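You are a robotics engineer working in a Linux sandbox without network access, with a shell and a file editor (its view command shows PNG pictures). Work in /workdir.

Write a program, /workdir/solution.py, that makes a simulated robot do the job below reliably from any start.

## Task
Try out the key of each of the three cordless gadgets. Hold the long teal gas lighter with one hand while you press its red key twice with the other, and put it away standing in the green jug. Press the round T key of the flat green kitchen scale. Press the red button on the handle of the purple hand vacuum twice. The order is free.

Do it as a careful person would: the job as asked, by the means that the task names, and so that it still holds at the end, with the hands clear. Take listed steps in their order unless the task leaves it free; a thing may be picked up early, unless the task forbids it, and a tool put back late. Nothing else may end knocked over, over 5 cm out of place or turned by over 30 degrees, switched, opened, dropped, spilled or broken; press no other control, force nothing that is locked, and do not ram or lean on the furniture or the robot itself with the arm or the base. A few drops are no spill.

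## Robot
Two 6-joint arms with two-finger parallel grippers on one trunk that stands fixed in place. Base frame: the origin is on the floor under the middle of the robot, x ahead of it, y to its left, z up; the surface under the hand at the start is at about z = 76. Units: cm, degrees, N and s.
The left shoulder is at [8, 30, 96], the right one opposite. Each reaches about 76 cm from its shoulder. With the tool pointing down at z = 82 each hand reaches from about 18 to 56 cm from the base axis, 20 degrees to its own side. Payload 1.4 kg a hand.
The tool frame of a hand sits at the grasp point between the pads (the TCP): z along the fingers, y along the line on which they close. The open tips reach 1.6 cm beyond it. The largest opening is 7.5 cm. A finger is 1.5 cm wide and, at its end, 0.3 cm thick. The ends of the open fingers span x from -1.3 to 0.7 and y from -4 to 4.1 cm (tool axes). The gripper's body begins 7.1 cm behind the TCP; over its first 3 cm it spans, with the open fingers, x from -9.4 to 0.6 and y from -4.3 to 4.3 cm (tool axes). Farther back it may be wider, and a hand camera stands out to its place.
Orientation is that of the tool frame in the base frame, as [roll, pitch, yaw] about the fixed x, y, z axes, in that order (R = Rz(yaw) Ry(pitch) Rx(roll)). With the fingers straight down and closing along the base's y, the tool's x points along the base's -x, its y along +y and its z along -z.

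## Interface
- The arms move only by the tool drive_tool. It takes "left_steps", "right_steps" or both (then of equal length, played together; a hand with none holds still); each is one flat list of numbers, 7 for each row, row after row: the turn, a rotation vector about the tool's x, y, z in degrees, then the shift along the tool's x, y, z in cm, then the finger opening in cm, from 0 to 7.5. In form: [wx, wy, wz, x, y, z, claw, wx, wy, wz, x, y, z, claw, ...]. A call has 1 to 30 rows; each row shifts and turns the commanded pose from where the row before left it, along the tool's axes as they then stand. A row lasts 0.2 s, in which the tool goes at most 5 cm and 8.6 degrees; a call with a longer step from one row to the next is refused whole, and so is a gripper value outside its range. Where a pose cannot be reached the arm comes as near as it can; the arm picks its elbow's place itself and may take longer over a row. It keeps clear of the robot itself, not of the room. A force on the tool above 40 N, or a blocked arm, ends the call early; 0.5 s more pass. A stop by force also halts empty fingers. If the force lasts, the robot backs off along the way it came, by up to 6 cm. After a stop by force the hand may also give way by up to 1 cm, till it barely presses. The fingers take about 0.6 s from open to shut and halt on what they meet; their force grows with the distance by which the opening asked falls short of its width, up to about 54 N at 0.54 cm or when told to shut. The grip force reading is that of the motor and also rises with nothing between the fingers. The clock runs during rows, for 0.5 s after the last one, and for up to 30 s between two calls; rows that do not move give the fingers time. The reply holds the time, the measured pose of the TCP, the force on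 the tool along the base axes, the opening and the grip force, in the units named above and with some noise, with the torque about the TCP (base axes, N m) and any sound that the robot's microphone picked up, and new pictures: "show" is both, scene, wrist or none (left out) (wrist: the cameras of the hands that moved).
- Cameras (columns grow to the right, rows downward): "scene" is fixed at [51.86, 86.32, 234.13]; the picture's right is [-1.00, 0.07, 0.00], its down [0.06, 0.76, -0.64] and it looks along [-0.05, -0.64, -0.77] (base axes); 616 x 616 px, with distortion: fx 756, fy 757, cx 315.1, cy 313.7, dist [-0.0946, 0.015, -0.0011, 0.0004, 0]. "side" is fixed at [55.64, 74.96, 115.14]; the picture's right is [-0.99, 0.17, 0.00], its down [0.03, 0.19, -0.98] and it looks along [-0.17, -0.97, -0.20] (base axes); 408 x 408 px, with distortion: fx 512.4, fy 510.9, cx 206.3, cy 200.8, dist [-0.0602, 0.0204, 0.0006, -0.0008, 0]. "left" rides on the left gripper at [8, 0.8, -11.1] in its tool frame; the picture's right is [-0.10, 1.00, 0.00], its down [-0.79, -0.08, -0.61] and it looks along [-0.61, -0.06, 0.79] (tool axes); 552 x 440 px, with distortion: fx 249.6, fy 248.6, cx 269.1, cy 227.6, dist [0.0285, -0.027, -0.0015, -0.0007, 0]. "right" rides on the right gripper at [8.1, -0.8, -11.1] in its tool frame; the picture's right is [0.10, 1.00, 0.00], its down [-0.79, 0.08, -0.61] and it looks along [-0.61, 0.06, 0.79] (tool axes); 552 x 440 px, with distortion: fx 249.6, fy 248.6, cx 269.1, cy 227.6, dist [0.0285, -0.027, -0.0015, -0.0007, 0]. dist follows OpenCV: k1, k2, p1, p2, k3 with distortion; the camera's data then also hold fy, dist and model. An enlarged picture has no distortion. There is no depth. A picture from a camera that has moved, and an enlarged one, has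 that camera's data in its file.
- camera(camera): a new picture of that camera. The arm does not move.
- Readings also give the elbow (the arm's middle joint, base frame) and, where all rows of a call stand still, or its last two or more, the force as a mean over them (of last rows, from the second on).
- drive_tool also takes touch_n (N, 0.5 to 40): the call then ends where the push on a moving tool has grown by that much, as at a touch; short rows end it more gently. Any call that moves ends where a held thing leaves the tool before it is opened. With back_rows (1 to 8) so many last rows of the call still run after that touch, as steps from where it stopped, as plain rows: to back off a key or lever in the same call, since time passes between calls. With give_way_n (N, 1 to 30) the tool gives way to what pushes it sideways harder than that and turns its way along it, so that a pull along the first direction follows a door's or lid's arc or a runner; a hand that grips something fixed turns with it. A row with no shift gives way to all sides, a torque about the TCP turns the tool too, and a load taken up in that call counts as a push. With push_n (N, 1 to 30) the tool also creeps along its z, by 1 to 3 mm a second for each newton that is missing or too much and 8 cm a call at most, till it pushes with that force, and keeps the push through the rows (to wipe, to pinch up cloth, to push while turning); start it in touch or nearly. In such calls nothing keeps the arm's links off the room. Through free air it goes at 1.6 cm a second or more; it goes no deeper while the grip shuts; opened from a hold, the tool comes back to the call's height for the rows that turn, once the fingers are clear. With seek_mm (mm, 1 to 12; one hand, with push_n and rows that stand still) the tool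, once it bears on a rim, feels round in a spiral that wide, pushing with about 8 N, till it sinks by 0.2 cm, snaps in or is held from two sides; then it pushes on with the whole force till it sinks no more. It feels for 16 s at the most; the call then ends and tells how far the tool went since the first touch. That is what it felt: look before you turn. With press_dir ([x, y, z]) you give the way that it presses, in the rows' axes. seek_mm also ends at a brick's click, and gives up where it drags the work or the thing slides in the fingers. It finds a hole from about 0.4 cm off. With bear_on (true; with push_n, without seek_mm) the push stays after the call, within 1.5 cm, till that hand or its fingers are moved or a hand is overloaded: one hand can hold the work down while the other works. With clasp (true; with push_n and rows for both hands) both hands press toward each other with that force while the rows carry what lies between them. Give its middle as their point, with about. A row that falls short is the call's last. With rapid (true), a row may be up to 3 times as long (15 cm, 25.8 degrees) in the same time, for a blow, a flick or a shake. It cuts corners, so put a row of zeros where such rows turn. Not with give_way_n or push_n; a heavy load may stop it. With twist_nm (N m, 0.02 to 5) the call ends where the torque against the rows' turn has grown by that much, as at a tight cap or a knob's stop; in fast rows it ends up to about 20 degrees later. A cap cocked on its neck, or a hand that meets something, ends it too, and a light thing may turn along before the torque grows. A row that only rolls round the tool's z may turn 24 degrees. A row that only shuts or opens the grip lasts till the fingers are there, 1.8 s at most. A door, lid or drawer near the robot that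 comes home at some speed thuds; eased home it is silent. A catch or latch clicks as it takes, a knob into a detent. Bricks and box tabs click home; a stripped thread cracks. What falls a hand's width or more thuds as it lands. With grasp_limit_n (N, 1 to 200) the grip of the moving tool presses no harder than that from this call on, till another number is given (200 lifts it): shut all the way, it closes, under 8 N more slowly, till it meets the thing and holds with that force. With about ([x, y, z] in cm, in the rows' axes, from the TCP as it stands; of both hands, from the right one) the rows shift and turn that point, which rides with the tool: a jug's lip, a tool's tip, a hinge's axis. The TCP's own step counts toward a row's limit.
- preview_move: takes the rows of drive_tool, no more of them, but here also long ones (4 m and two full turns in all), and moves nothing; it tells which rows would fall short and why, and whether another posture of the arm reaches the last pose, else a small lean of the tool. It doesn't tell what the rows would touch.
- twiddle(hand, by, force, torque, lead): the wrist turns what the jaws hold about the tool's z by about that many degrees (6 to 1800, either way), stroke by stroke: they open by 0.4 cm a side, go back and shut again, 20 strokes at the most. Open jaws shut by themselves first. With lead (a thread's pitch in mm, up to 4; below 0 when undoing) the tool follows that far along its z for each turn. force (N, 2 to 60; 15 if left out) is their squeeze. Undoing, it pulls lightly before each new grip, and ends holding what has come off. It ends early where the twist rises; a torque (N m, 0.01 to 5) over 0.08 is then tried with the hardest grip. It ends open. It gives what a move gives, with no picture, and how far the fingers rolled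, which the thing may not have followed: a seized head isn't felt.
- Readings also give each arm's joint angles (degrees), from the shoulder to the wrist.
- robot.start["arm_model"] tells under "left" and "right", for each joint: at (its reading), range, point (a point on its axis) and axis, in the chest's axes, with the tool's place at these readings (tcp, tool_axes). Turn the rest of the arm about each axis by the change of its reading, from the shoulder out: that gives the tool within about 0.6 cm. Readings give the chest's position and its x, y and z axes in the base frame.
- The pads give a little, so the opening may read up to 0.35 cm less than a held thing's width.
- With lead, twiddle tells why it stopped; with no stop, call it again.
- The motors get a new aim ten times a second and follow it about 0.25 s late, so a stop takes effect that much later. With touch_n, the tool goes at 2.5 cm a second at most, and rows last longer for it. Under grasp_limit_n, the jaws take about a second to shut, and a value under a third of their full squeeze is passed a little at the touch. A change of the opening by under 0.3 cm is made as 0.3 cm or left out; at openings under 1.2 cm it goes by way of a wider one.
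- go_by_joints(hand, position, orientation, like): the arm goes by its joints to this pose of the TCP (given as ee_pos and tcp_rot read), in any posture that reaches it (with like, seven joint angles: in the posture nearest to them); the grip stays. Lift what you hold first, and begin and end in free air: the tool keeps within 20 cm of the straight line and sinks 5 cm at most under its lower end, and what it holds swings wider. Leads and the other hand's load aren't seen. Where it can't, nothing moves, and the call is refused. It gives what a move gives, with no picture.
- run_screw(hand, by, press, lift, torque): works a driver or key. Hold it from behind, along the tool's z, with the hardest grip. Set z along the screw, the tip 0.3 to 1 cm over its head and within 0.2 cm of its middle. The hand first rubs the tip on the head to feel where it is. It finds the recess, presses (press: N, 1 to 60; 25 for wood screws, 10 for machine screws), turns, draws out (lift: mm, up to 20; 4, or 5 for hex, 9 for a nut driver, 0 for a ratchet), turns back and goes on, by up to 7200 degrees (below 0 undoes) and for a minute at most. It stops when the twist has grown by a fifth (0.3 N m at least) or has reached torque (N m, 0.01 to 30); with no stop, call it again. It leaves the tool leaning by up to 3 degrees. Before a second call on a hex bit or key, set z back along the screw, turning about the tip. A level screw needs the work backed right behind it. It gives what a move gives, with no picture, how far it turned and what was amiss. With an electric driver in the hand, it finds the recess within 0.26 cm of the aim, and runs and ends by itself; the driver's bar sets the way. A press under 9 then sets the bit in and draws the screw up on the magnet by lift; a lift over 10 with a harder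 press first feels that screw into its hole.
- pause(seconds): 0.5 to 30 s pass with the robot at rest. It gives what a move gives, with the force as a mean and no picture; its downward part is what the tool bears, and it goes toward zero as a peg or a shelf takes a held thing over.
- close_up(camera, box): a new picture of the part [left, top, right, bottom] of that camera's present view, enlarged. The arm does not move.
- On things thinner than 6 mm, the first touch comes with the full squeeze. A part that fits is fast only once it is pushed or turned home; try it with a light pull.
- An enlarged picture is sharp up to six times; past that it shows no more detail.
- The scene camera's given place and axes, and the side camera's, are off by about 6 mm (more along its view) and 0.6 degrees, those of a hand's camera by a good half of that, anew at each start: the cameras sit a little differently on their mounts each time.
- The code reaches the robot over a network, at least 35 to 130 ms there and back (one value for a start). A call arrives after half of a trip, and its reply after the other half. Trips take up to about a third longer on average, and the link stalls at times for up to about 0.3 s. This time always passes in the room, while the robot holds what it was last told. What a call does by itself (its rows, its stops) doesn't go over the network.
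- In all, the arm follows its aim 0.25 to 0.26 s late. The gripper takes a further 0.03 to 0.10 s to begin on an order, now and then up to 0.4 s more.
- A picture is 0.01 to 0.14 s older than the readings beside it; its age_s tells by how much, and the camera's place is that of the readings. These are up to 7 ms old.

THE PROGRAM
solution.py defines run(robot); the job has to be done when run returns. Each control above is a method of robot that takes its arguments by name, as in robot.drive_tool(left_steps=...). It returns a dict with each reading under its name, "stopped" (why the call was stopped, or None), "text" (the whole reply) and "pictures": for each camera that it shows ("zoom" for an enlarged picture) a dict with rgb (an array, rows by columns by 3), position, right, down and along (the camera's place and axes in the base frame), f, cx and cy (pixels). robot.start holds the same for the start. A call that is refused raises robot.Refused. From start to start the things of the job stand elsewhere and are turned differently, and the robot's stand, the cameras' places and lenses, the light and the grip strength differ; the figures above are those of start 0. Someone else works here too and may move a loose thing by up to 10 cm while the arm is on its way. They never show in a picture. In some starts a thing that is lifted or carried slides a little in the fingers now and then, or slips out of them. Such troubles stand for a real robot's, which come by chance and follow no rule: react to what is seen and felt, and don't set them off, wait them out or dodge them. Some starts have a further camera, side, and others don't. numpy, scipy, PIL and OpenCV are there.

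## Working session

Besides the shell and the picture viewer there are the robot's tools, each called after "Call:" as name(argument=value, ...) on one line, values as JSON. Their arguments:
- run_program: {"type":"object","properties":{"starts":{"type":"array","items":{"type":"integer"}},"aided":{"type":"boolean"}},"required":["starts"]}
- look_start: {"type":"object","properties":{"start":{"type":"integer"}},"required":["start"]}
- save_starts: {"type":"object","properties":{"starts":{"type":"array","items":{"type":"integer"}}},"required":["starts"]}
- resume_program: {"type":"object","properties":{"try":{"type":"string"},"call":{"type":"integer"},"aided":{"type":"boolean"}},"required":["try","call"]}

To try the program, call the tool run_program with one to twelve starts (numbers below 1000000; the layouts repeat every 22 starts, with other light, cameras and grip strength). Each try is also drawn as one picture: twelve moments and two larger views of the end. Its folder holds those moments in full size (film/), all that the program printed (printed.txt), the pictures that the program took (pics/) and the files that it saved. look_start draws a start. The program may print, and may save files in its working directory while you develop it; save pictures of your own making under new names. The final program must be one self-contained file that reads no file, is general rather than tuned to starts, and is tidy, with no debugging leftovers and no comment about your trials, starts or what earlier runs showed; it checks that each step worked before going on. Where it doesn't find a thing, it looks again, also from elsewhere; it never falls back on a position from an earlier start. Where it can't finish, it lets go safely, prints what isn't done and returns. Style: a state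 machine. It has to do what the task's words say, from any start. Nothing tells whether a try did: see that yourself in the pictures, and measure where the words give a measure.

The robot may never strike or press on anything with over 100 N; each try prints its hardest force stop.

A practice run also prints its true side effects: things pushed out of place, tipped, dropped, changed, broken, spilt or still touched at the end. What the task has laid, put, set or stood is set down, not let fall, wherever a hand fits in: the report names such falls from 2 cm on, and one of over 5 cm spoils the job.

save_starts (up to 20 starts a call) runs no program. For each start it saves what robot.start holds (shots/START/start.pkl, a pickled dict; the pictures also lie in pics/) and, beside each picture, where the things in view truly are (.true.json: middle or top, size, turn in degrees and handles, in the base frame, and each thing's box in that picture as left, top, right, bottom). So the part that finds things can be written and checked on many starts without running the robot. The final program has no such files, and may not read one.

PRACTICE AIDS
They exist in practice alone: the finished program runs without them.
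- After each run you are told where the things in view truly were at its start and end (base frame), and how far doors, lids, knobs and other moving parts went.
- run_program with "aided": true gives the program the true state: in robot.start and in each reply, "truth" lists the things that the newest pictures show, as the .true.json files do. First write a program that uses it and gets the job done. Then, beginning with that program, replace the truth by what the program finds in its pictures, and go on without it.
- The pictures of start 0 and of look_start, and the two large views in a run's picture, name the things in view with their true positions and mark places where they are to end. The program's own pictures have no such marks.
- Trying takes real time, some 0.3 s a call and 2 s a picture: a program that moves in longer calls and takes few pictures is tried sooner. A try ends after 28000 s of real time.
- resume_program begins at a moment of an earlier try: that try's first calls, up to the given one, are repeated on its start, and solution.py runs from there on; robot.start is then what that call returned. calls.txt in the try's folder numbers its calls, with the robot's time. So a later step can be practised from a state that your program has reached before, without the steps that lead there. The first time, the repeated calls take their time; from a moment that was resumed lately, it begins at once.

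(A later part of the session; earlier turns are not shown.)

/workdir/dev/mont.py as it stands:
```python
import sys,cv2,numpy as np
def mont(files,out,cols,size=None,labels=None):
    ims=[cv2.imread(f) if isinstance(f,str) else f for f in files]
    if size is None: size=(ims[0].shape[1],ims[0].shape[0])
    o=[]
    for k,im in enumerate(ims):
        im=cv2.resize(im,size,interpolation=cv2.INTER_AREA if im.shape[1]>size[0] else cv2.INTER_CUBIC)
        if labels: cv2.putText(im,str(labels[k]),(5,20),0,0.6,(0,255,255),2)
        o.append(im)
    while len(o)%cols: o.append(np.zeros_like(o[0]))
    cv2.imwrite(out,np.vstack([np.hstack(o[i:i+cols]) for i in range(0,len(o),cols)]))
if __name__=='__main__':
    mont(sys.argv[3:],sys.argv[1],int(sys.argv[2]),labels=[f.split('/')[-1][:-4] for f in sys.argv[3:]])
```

View /workdir/dev/m1.png

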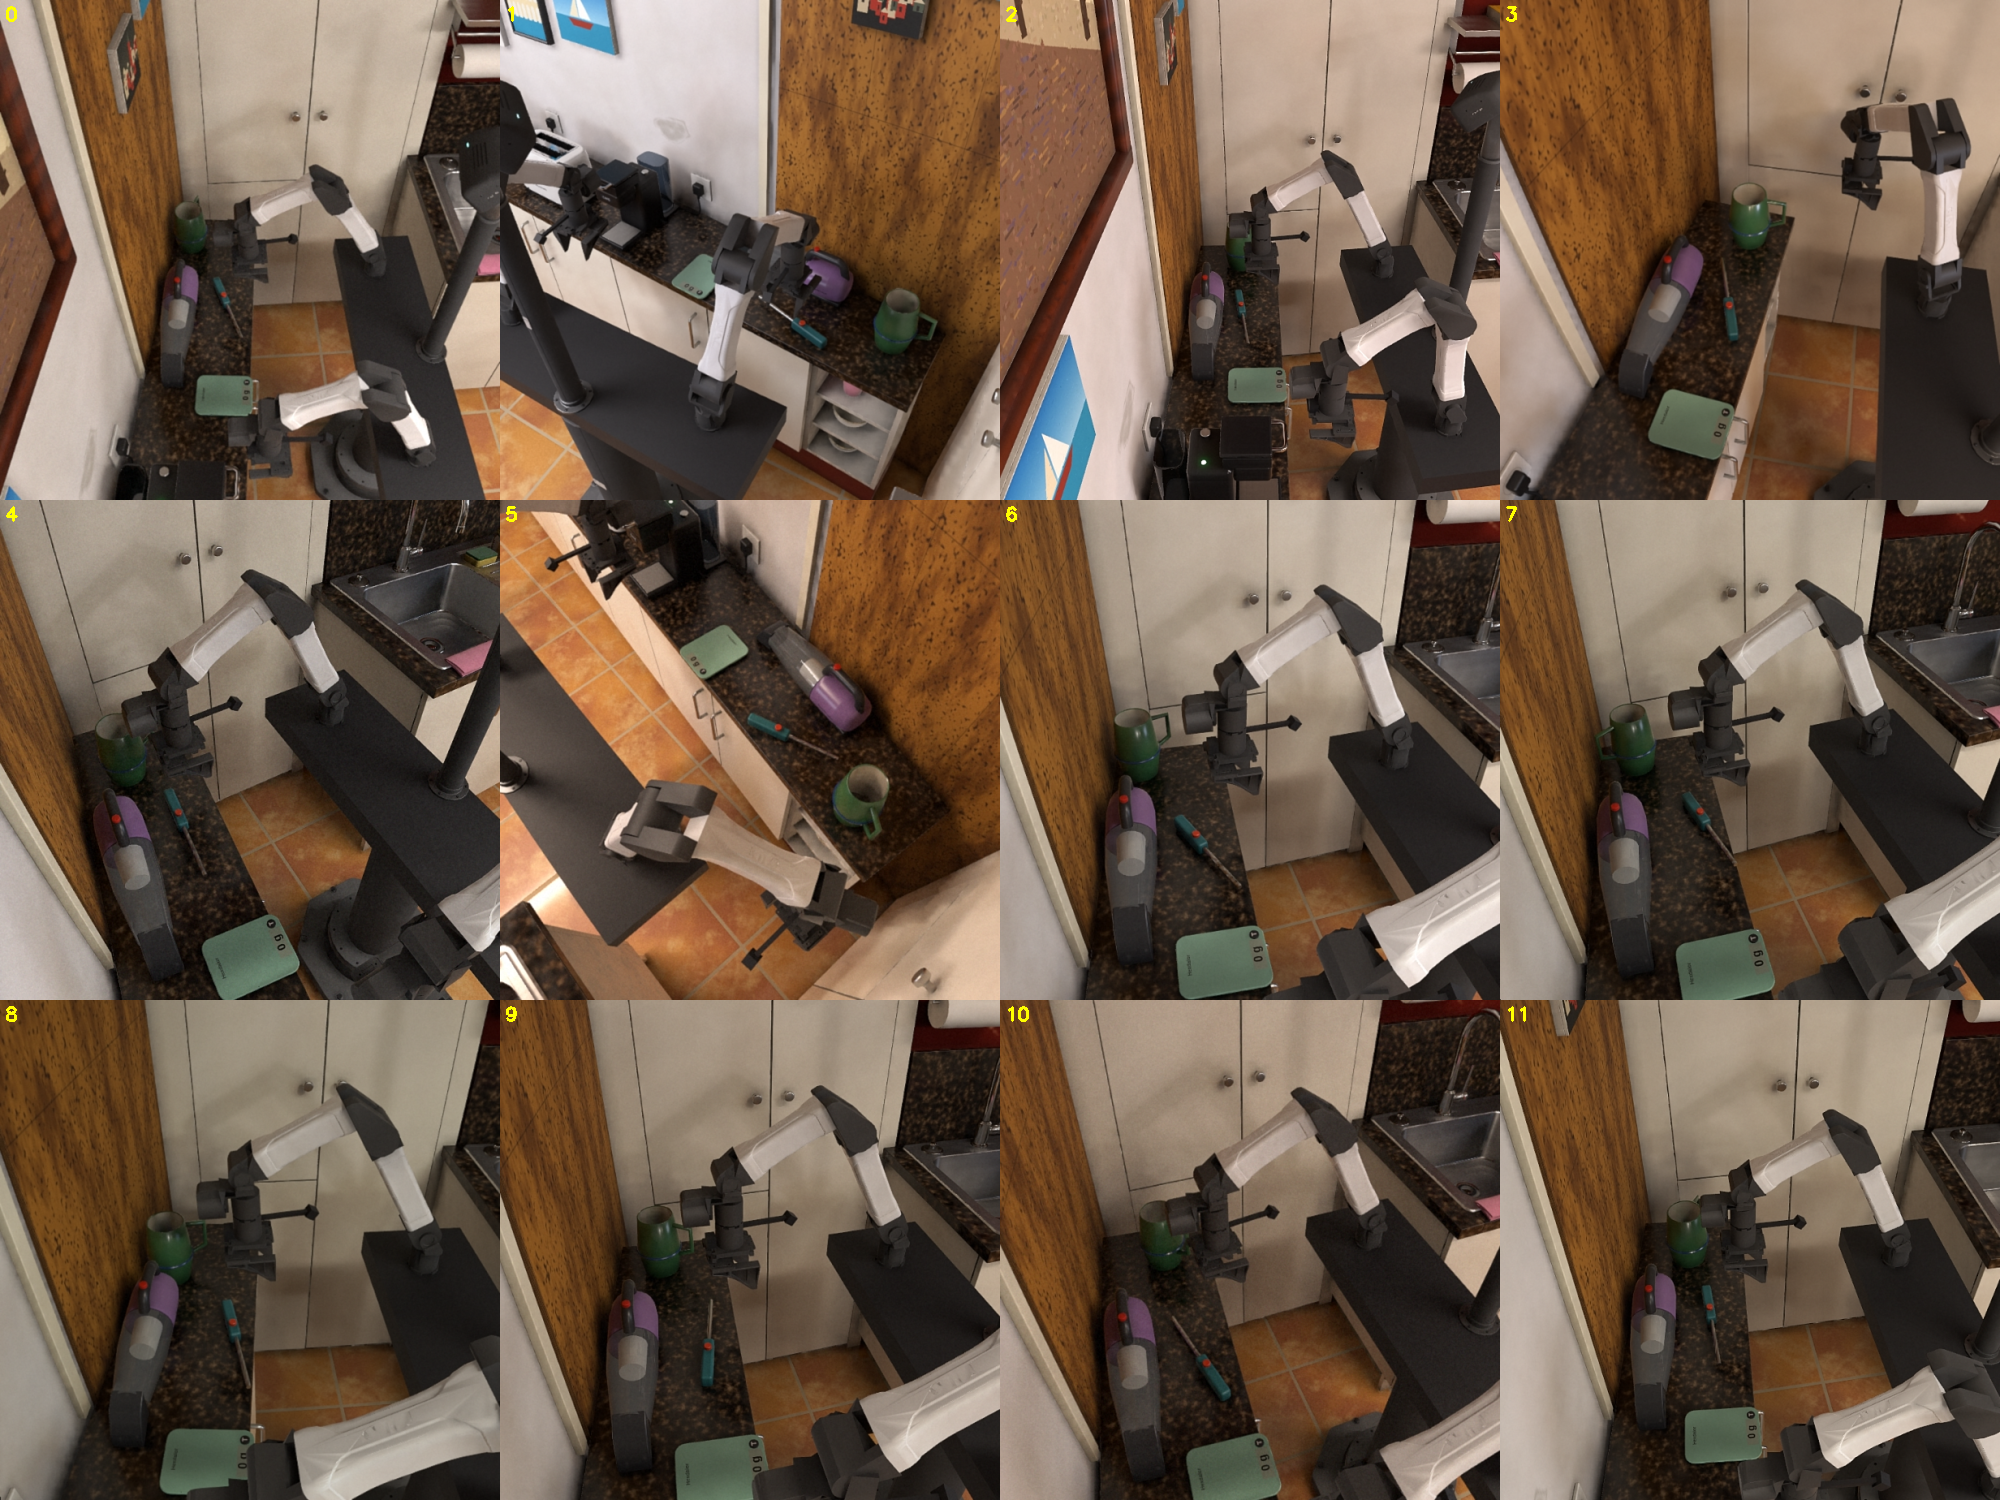

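View /workdir/dev/m2.png

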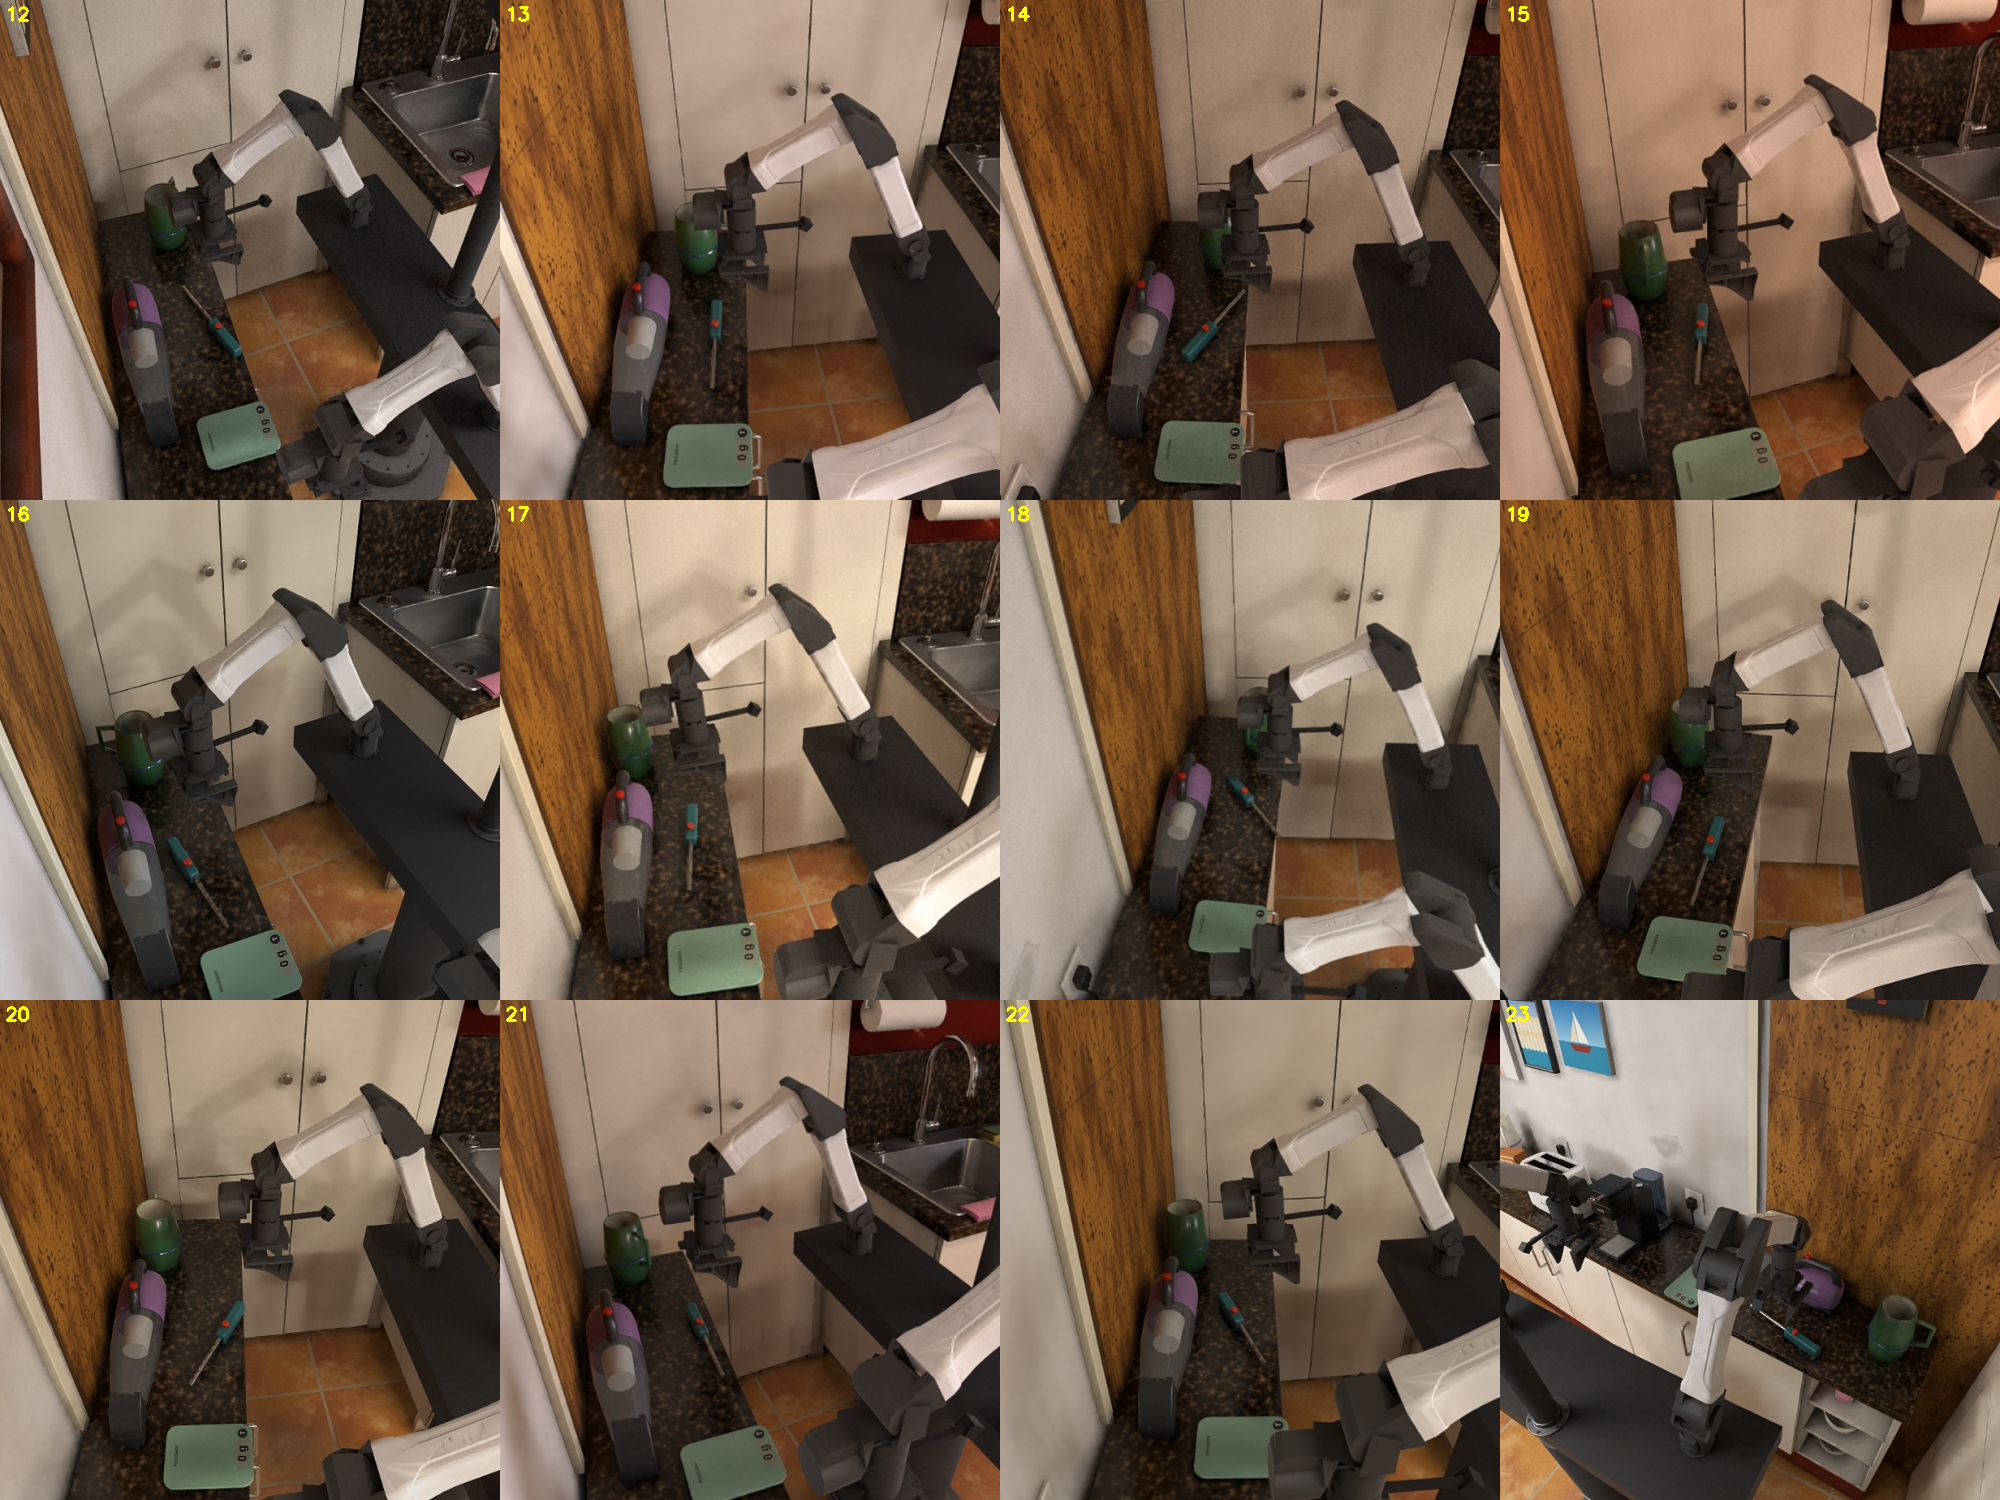

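```bash
cd /workdir; python3 -c "
import sys; sys.path.insert(0,'dev')
from mont import mont
mont([f'shots/{i}/pics/000_right.png' for i in (0,1,2,4,9,14)],'dev/m1.png',3,(662,528),[0,1,2,4,9,14])
"
cat > dev/err0.py <<'E'
import json,pickle,glob,numpy as np,cv2
def proj(p,X):
    R=np.array([p['right'],p['down'],p['along']]); c=(np.array(X)-p['position'])@R.T
    K=np.array([[p['f'],0,p['cx']],[0,p['fy'],p['cy']],[0,0,1]])
    return cv2.projectPoints(c.reshape(-1,3),np.zeros(3),np.zeros(3),K,np.array(p['dist'],float))[0].reshape(-1,2)[0]
for i in range(22):
    s=pickle.load(open(f'shots/{i}/start.pkl','rb'))
    o=f'{i}: '
    for cam in ('scene','right','left'):
        p=s['pictures'][cam]
        o+=f' |{cam} '
        for t in json.load(open(f'shots/{i}/pics/000_{cam}.true.json'))['things']:
            if t['name'] in('lighter trigger','kitchen scale tare button') and 'box' in t:
                b=t['box']; o+=str(np.round(np.array([(b[0]+b[2])/2,(b[1]+b[3])/2])-proj(p,t['centre']),0))
    print(o, s['pictures']['right']['f'], s['pictures']['right']['rgb'].shape)
E
python3 dev/err0.py
```

```text
0:  |scene [-2.  2.][-3.  3.] |right [7. 9.][8. 3.] |left [-8. -4.] 249.6 (440, 552, 3)
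1:  |scene [ 0. -5.][-0. -5.] |right [ 5. -1.][ 10. -16.] |left [-16. -13.] 249.6 (440, 552, 3)
2:  |scene [ 7. -2.][ 7. -3.] |right [1. 1.][-7. -9.] |left [33. 10.][26.  7.] 249.6 (440, 552, 3)
3:  |scene [-7.  3.][-6.  4.] |right [-17.   5.][-21.  10.] |left [ -5. -10.] 249.6 (440, 552, 3)
4:  |scene [-2.  2.][-3.  1.] |right [2. 2.][  3. -13.] |left [-6. -8.] 249.6 (440, 552, 3)
5:  |scene [-2. -7.][-2. -8.] |right [ -4. -18.][ -6. -24.] |left [ 8. 12.] 249.6 (440, 552, 3)
6:  |scene [4. 2.][5. 1.] |right [ 6. -5.][13. -3.] |left [6. 0.] 249.6 (440, 552, 3)
7:  |scene [-3.  4.][-3.  5.] |right [ 3. -5.][5. 2.] |left [ -0. -13.] 249.6 (440, 552, 3)
8:  |scene [10.  6.][12.  7.] |right [ 7. 12.] |left [ -5. -15.] 249.6 (440, 552, 3)
9:  |scene [5. 8.][ 5. 10.] |right [-4. -7.] |left [19. 29.][14. 20.] 249.6 (440, 552, 3)
10:  |scene [-2.  8.][-3.  9.] |right [-14.   6.] |left [ 24. -12.][19. -7.] 249.6 (440, 552, 3)
11:  |scene [2. 1.][2. 1.] |right [ 1. -8.][-11. -26.] |left [ 3. -5.] 249.6 (440, 552, 3)
12:  |scene [ -4. -11.][ -4. -12.] |right [ 2. -1.][ 3. -2.] |left [ 8. 19.][ 3. 13.] 249.6 (440, 552, 3)
13:  |scene [2. 0.][ 3. -1.] |right [ 1. -2.][ 7. -4.] |left [6. 8.] 249.6 (440, 552, 3)
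14:  |scene [-0.  1.][-2. -2.] |right [-6.  2.][-8.  3.] |left [ 9. -4.][10. -3.] 249.6 (440, 552, 3)
15:  |scene [1. 3.][1. 3.] |right [-1. -1.][-1. -7.] |left [-2. -3.] 249.6 (440, 552, 3)
16:  |scene [9. 7.][10.  8.] |right [-8.  4.][-1.  4.] |left [ -3. -10.][-2. -7.] 249.6 (440, 552, 3)
17:  |scene [-2. -2.][-2. -2.] |right [-6.  7.] |left [-3.  0.][ 1. -0.] 249.6 (440, 552, 3)
18:  |scene [ 3. -7.][ 1. -8.] |right [-6. -1.][-5.  6.] |left [-0.  3.] 249.6 (440, 552, 3)
19:  |scene [-7.  0.][-6.  1.] |right [-16.  19.] |left [ 2. -6.][ 1. -7.] 249.6 (440, 552, 3)
20:  |scene [ 0. -1.][-0. -1.] |right [ 2. -2.][ 1. -0.] |left [6. 3.][ 5. -0.] 249.6 (440, 552, 3)
21:  |scene [-0.  2.][-3. -1.] |right [ -4. -10.][ -9. -21.] |left [-6. -0.] 249.6 (440, 552, 3)
```

View /workdir/dev/m1.png

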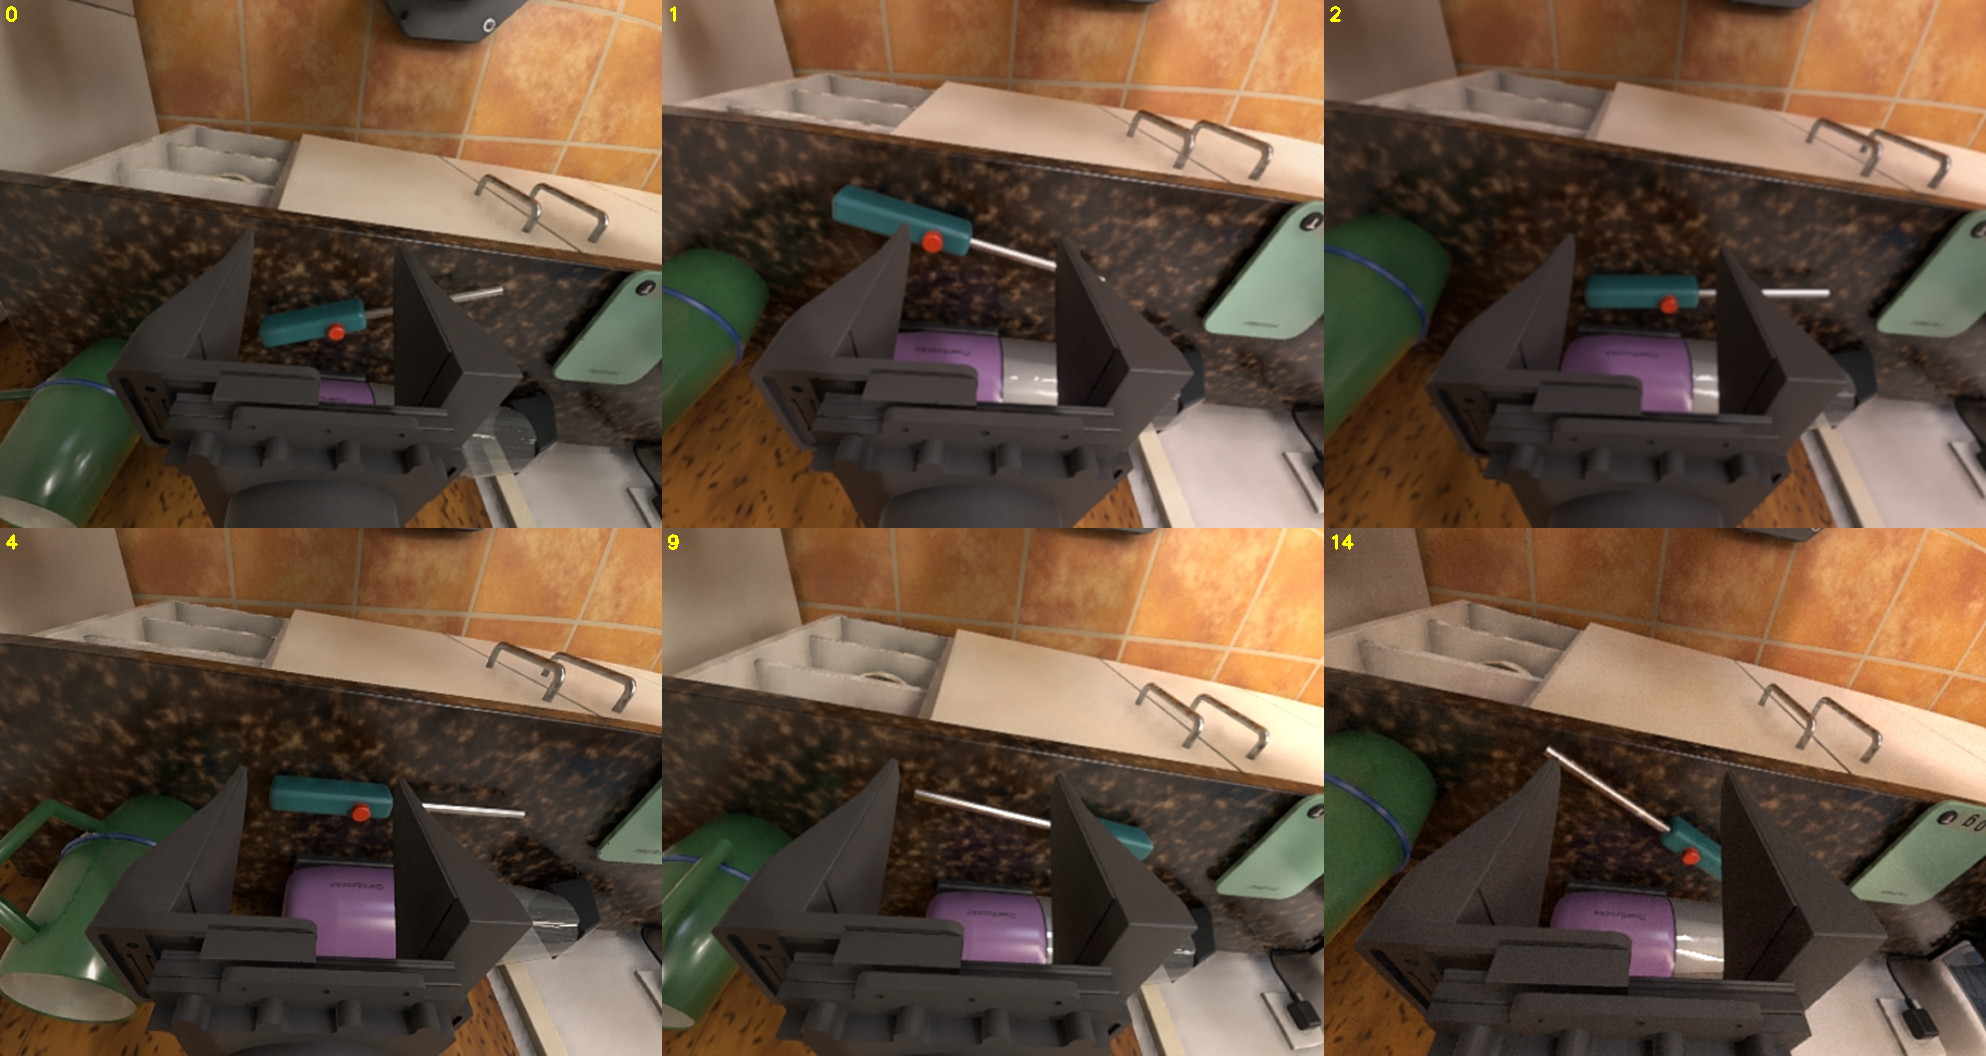

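```bash
cd /workdir; cat > dev/lib0.py <<'E'
import numpy as np, cv2, pickle, time
from scipy.spatial.transform import Rotation as Rot
np.set_printoptions(precision=2, suppress=True, linewidth=200)
UP=np.array([0,0,1.])
def unit(v):
    v=np.asarray(v,float); return v/np.linalg.norm(v)
def rot(v): return Rot.from_rotvec(np.asarray(v,float),degrees=True).as_matrix()
def rotvec(R): return Rot.from_matrix(R).as_rotvec(degrees=True)
def frame(z,x):
    z=unit(z); x=unit(np.asarray(x,float)-np.dot(x,z)*z); return np.column_stack([x,np.cross(z,x),z])
def heading(a): return np.array([np.cos(np.radians(a)),np.sin(np.radians(a)),0])
def tool(head,tilt,roll=0):
    "fingers lean by tilt from straight down toward heading; roll about z"
    h=heading(head); t=np.radians(tilt)
    return frame(h*np.sin(t)-UP*np.cos(t),-h*np.cos(t)-UP*np.sin(t))@rot([0,0,roll])
class Kin:
    def __init__(s,start,hand):
        m=start['arm_model'][hand]; k=[0,1,3,4,5,6]
        C=np.array(start['chest axes']).T; c=np.array(start['chest position'])
        s.at=np.array(m['at'])[k]; s.rng=np.array(m['range'])[k]
        s.pt=np.array(m['point'])[k]@C.T+c; s.ax=np.array([unit(a) for a in np.array(m['axis'])[k]@C.T])
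        s.p0=C@m['tcp']+c; s.R0=Rot.from_matrix(C@np.array(m['tool_axes']).T).as_matrix()
    def fk(s,q,full=False):
        R=np.eye(3); t=np.zeros(3); P=[];A=[]
        for a,p,d in zip(s.ax,s.pt,np.radians(q-s.at)):
            P.append(R@p+t); A.append(R@a)
            r=cv2.Rodrigues(a*d)[0]; t=t+R@(p-r@p); R=R@r
        o=(R@s.p0+t,R@s.R0)
        return o+(np.array(P),np.array(A)) if full else o
    def ik(s,p,R,q=None,n=40):
        q=s.at.copy() if q is None else np.array(q,float)
        for _ in range(n):
            pc,Rc,P,A=s.fk(q,True)
            e=np.r_[p-pc,20*cv2.Rodrigues(R@Rc.T)[0].ravel()]
            if np.linalg.norm(e)<0.02: break
            J=np.vstack([np.cross(A,pc-P).T,20*A.T])
            d=np.degrees(np.linalg.solve(J.T@J+1.0*np.eye(6),J.T@e))
            q=np.clip(q+d*min(1,25/np.abs(d).max()),s.rng[:,0],s.rng[:,1])
        return q,np.linalg.norm(e)
    def margin(s,q): return min((q-s.rng[:,0]).min(),(s.rng[:,1]-q).min())
LOG=[]
class Bot:
    def __init__(s,robot):
        s.r=robot; s.last=robot.start; s.cmd={h:s.pose(h) for h in('left','right')}; s.gap={h:s.last[h+'_finger_gap'] for h in s.cmd}
        for h in s.gap: s.gap[h]=min(7.5,max(0,s.gap[h]))
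        s.n=0; LOG.append(('start',robot.start))
    def pose(s,h): return np.array(s.last[h+'_ee_pos']),Rot.from_euler('xyz',s.last[h+'_tcp_rot'],degrees=True).as_matrix()
    def q(s,h): return np.array(s.last[h+'_joint angles'])[[0,1,3,4,5,6]]
    def take(s,tag,r):
        s.n+=1
        if 'left_ee_pos' in r: s.last=r
        LOG.append((tag,r)); return r
    def rows(s,h,p,R,gap,n):
        p0,R0=s.cmd[h]; w=rotvec(R0.T@R)/n; out=[]
        for i in range(n):
            out+=[*w,*((R0@rot(w*i)).T@(p-p0)/n),gap]
        return out
    def move(s,h,p=None,R=None,gap=None,v=4,w=8,hold=0,show='none',tag='',quiet=False,**kw):
        p0,R0=s.cmd[h]; p=p0 if p is None else np.array(p,float); R=R0 if R is None else R
        gap=s.gap[h] if gap is None else gap
        n=int(max(1,np.ceil(np.linalg.norm(p-p0)/v),np.ceil(np.linalg.norm(rotvec(R0.T@R))/w)))
        rows=s.rows(h,p,R,gap,n)+[0,0,0,0,0,0,gap]*hold
        rows=[float(x) for x in rows]
        while rows:
            a,rows=rows[:210],rows[210:]
            r=s.take(tag,s.r.drive_tool(**{h+'_steps':a},**({'show':show} if show!='none' and not rows else {}),**kw))
            if r['stopped']: break
        s.cmd[h]=(p,R); s.gap[h]=gap
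        if not quiet: s.say(h,tag)
        return r
    def say(s,h,tag):
        r=s.last; p,R=s.cmd[h]; pm,Rm=s.pose(h)
        extra=[l for l in r['text'].split('\n') if not l.startswith(('time','left_','right_','chest'))]
        print(s.n,tag,h[0],'t',r['time'],'p',pm,'err',pm-p,rotvec(Rm@R.T),'F',r[h+'_contact_force'],'g',r[h+'_finger_gap'],r[h+'_finger_force'],'stop',r['stopped'],extra)
    def pic(s,cam,box=None,tag=''):
        r=s.r.camera(camera=cam) if box is None else s.r.close_up(camera=cam,box=[int(b) for b in box])
        s.take(tag,r); return r['pictures'][cam if box is None else 'zoom']
def project(p,X):
    R=np.array([p['right'],p['down'],p['along']]); c=(np.array(X,float)-p['position'])@R.T
    K=np.array([[p['f'],0,p['cx']],[0,p.get('fy',p['f']),p['cy']],[0,0,1]])
    o=cv2.projectPoints(c.reshape(-1,3),np.zeros(3),np.zeros(3),K,np.array(p.get('dist',np.zeros(5)),float))[0].reshape(-1,2)
    return o[0] if np.ndim(X)==1 else o
def truth(r):
    t=r['truth']; t=t['things'] if isinstance(t,dict) else t
    return {x['name']:x for x in t}
def dump(): pickle.dump(LOG,open('log.pkl','wb'))
E
cat > dev/e1.py <<'E'
def run(robot):
    b=Bot(robot); print(str(robot.start['truth'])[:600])
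    T=truth(robot.start)
    h='right'
    for i in range(2): r=b.move(h,hold=2,tag='still')
    print(r['text']); print(list(r))
    b.move(h,gap=0,hold=4,show='wrist',tag='close')
    print(list(b.last), str(b.last.get('truth'))[:300])
    z=b.pic(h,[225,150,317,242],'tipzoom'); print({k:v for k,v in z.items() if k!='rgb'},z['rgb'].shape); print(LOG[-1][1]['text'])
    p,R=b.cmd[h]
    b.move(h,p+[0,0,10],tag='up')
    b.move(h,hold=3,tag='still')
    for i in range(5): b.move(h,b.cmd[h][0]+[0.2,0,0],tag='x+.2')
    for i in range(7): b.move(h,b.cmd[h][0]+[-0.2,0,0],tag='x-.2')
    for i in range(6): b.move(h,b.cmd[h][0]+[0,0.2,0],tag='y+.2')
    for i in range(6): b.move(h,b.cmd[h][0]+[0,0,-0.2],tag='z-.2')
    # vacuum button
    k=np.array(T['hand vacuum power button']['handles'][0])
    R=tool(0,45,80)
    b.move(h,k+[-10,0,8],R,tag='vac far',show='wrist')
    b.move(h,k+[0,0,3]-1.6*R[:,2],R,tag='vac near',show='both')
    u=project(b.last['pictures'][h],k+[0,0,1]); b.pic(h,[u[0]-60,u[1]-60,u[0]+60,u[1]+60],'vaczoom')
    b.move(h,k+[-10,0,8],R,tag='vac far')
    k=np.array(T['kitchen scale tare button']['handles'][0])
    R=tool(40,0,0)
    b.move(h,k+[0,0,15],R,tag='scale far',show='wrist')
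    b.move(h,k+[0,0,3]-1.6*R[:,2],R,tag='scale near',show='both')
    u=project(b.last['pictures'][h],k+[0,0,1]); b.pic(h,[u[0]-60,u[1]-60,u[0]+60,u[1]+60],'scalezoom')
    b.move(h,k+[0,0,15],R,tag='scale far')
    for n,w in(('lighter trigger',40),('hand vacuum power button',30),('jug',55)):
        u=project(robot.start['pictures']['scene'],T[n]['centre']); b.pic('scene',[u[0]-w,u[1]-w,u[0]+w,u[1]+w],n)
    dump()
E
cat dev/lib0.py dev/e1.py > solution.py
```

```text
(no output)
```

Call:
run_program(starts=[6], aided=true)

```text
start 6: the program ran to its end; ended at 39 s after 41 calls; force stops 0; side effects: none; picture: runs/003_start6/film.png
truly, at the start (base frame, cm): gas lighter middle [51.6, -22.0, 77.5], turned 111.0 degrees; lighter trigger middle [53.1, -25.7, 79.4], slid to -0.0 (shut 0.0, open 0.4); jug middle [60.1, -56.0, 84.0], turned 21.0 degrees; kitchen scale tare button middle [47.5, 0.1, 77.4], slid to -0.0 (shut 0.0, open 0.2); hand vacuum power button middle [66.3, -27.4, 91.2], slid to -0.0 (shut 0.0, open 0.2); capsule lid middle [59.0, 38.3, 100.1], turned to -0.0 degrees (shut 0.0, open 100.0); coffee machine middle [65.7, 37.7, 87.6], turned -95.0 degrees; hand vacuum middle [67.0, -19.4, 83.6], turned -95.0 degrees; kitchen scale middle [54.0, 3.5, 76.6], turned -95.0 degrees; water tank middle [75.7, 36.7, 86.7], turned -95.0 degrees; cup middle [52.9, -47.1, 58.5], turned -95.0 degrees; coffee machine cord middle [76.4, 27.6, 77.4]; toaster cancel button middle [63.1, 61.1, 79.8], slid to -0.0 (shut 0.0, open 0.2); coffee machine plug middle [81.0, 22.7, 86.0], turned -98.0 degrees; toaster browning dial middle [69.0, 60.1, 79.8], turned to 100.0 degrees (shut 0.0, open 250.0); sixth sideboard door middle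 [46.5, -17.4, 46.5], turned to 0.0 degrees (shut 0.0, open 95.0)
truly, at the end (base frame, cm): gas lighter middle [51.6, -22.0, 77.5], turned 111.0 degrees; lighter trigger middle [53.1, -25.7, 79.4], slid to -0.0 (shut 0.0, open 0.4); jug middle [60.1, -56.0, 84.0], turned 21.0 degrees; kitchen scale tare button middle [47.5, 0.1, 77.4], slid to -0.0 (shut 0.0, open 0.2); hand vacuum power button middle [66.3, -27.4, 91.2], slid to -0.0 (shut 0.0, open 0.2); kitchen scale middle [54.0, 3.5, 76.6], turned -95.0 degrees; capsule lid middle [59.0, 38.3, 100.1], turned to -0.0 degrees (shut 0.0, open 100.0); coffee machine middle [65.7, 37.7, 87.6], turned -95.0 degrees; hand vacuum middle [67.0, -19.4, 83.6], turned -95.0 degrees; coffee key middle [68.1, 33.9, 96.5], slid to -0.0 (shut 0.0, open 0.4); water tank middle [75.7, 36.7, 86.7], turned -95.0 degrees; coffee machine cord middle [76.4, 27.6, 77.4]; toaster cancel button middle [63.1, 61.1, 79.8], slid to -0.0 (shut 0.0, open 0.2); coffee machine plug middle [81.0, 22.7, 86.0], turned -98.0 degrees; toaster browning dial middle [69.0, 60.1, 79.8], turned to 100.0 degrees (shut 0.0, open 250.0); fifth sideboard door middle [50.0, 19.7, 46.5], turned to 0.0 degrees (shut 0.0, open 95.0)
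truly, parts that move: lighter trigger slides from 0 (shut) to 4 (open) mm: -0 at the start, -0 to -0 on the way, -0 at the end; kitchen scale tare button slides from 0 (shut) to 2 (open) mm: -0 at the start, -0 to -0 on the way, -0 at the end; hand vacuum power button slides from 0 (shut) to 2 (open) mm: -0 at the start, -0 to -0 on the way, -0 at the end; capsule lid turns from 0 (shut) to 100 (open) degrees: -0 at the start, -0 to -0 on the way, -0 at the end; toaster cancel button slides from 0 (shut) to 2 (open) mm: -0 at the start, -0 to -0 on the way, -0 at the end; toaster browning dial turns from 0 (shut) to 250 (open) degrees: 100 at the start, 100 to 100 on the way, 100 at the end; sixth sideboard door turns from 0 (shut) to 95 (open) degrees: 0 at the start, 0 to 0 on the way, 0 at the end; fifth sideboard door turns from 0 (shut) to 95 (open) degrees: 0 at the start, 0 to 0 on the way, 0 at the end
25 z-.2 r t 23.2 p [ 39.26 -29.02  98.01] err [ 0.04 -0.14 -0.23] [-0.   0.6  0.1] F [5.3, -0.8, 1.1] g 0.0 45.4 stop None ["right joints allow a turn about the tool's z of: [120.0, -120.0]"]
26 z-.2 r t 24.1 p [ 39.22 -29.04  97.81] err [ 0.   -0.16 -0.23] [-0.   0.7  0.1] F [1.6, -1.1, 0.0] g 0.0 45.1 stop None ["right joints allow a turn about the tool's z of: [120.0, -120.0]"]
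27 z-.2 r t 24.9 p [ 39.32 -28.97  97.66] err [ 0.1  -0.09 -0.18] [-0.   0.5  0.1] F [4.2, -0.1, 1.3] g 0.0 45.2 stop None ["right joints allow a turn about the tool's z of: [120.0, -120.0]"]
28 z-.2 r t 25.7 p [ 39.28 -28.98  97.49] err [ 0.06 -0.1  -0.15] [-0.   0.6  0.1] F [4.1, -0.6, 1.0] g 0.0 45.0 stop None ["right joints allow a turn about the tool's z of: [120.0, -120.0]"]
29 z-.2 r t 26.5 p [ 39.24 -28.97  97.27] err [ 0.02 -0.09 -0.17] [-0.   0.7  0.1] F [4.3, 0.3, 1.7] g 0.0 45.7 stop None ["right joints allow a turn about the tool's z of: [120.0, -120.0]"]
30 z-.2 r t 27.4 p [ 39.2  -29.01  97.  ] err [-0.02 -0.13 -0.24] [-0.   0.8  0.1] F [-0.9, -0.2, -0.9] g 0.0 45.3 stop None ["right joints allow a turn about the tool's z of: [120.0, -120.0]"]
31 vac far r t 30.6 p [ 56.36 -27.47  98.93] err [ 0.06 -0.07 -0.47] [-0.02  0.56  0.12] F [-2.1, -1.4, -1.4] g 0.0 45.5 stop None ["right joints allow a turn about the tool's z of: [30.0, -200.0]"]
32 vac near r t 31.8 p [ 64.95 -27.57  95.88] err [-0.22 -0.17  0.35] [-0.1  -0.35  0.23] F [-10.3, 0.4, -1.2] g 0.0 44.7 stop None ["right joints allow a turn about the tool's z of: [30.0, -200.0]"]
34 vac far r t 33.2 p [ 56.76 -27.37  99.51] err [0.46 0.03 0.11] [-0.09 -0.45  0.05] F [4.8, 0.5, 0.7] g 0.0 45.3 stop None ["right joints allow a turn about the tool's z of: [30.0, -200.0]"]
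35 scale far r t 36.4 p [49.68 -6.49 95.03] err [ 2.18 -6.59  2.53] [ 12.68  -7.32 -27.59] F [0.5, -0.3, 0.9] g 0.0 44.9 stop None ['right hand out of reach, approached as far as the arm can: row 13 (row 13: joint 4 at its end (1 is at the shoulder); short by 1.7 cm and 7.0 degrees)', "right joints allow a turn about the tool's z of: [100.0, -130.0]"]
36 scale near r t 37.6 p [51.07 -5.03 84.36] err [ 3.57 -5.13  2.26] [ 11.82  -6.35 -27.24] F [1.6, 0.3, 0.5] g 0.0 45.6 stop None ["right joints allow a turn about the tool's z of: [100.0, -130.0]"]
38 scale far r t 39.0 p [49.21 -6.48 93.48] err [ 1.71 -6.58  0.98] [ 10.72  -5.43 -27.3 ] F [-3.2, -0.8, 0.1] g 0.0 45.2 stop None ["right joints allow a turn about the tool's z of: [100.0, -130.0]"]
```

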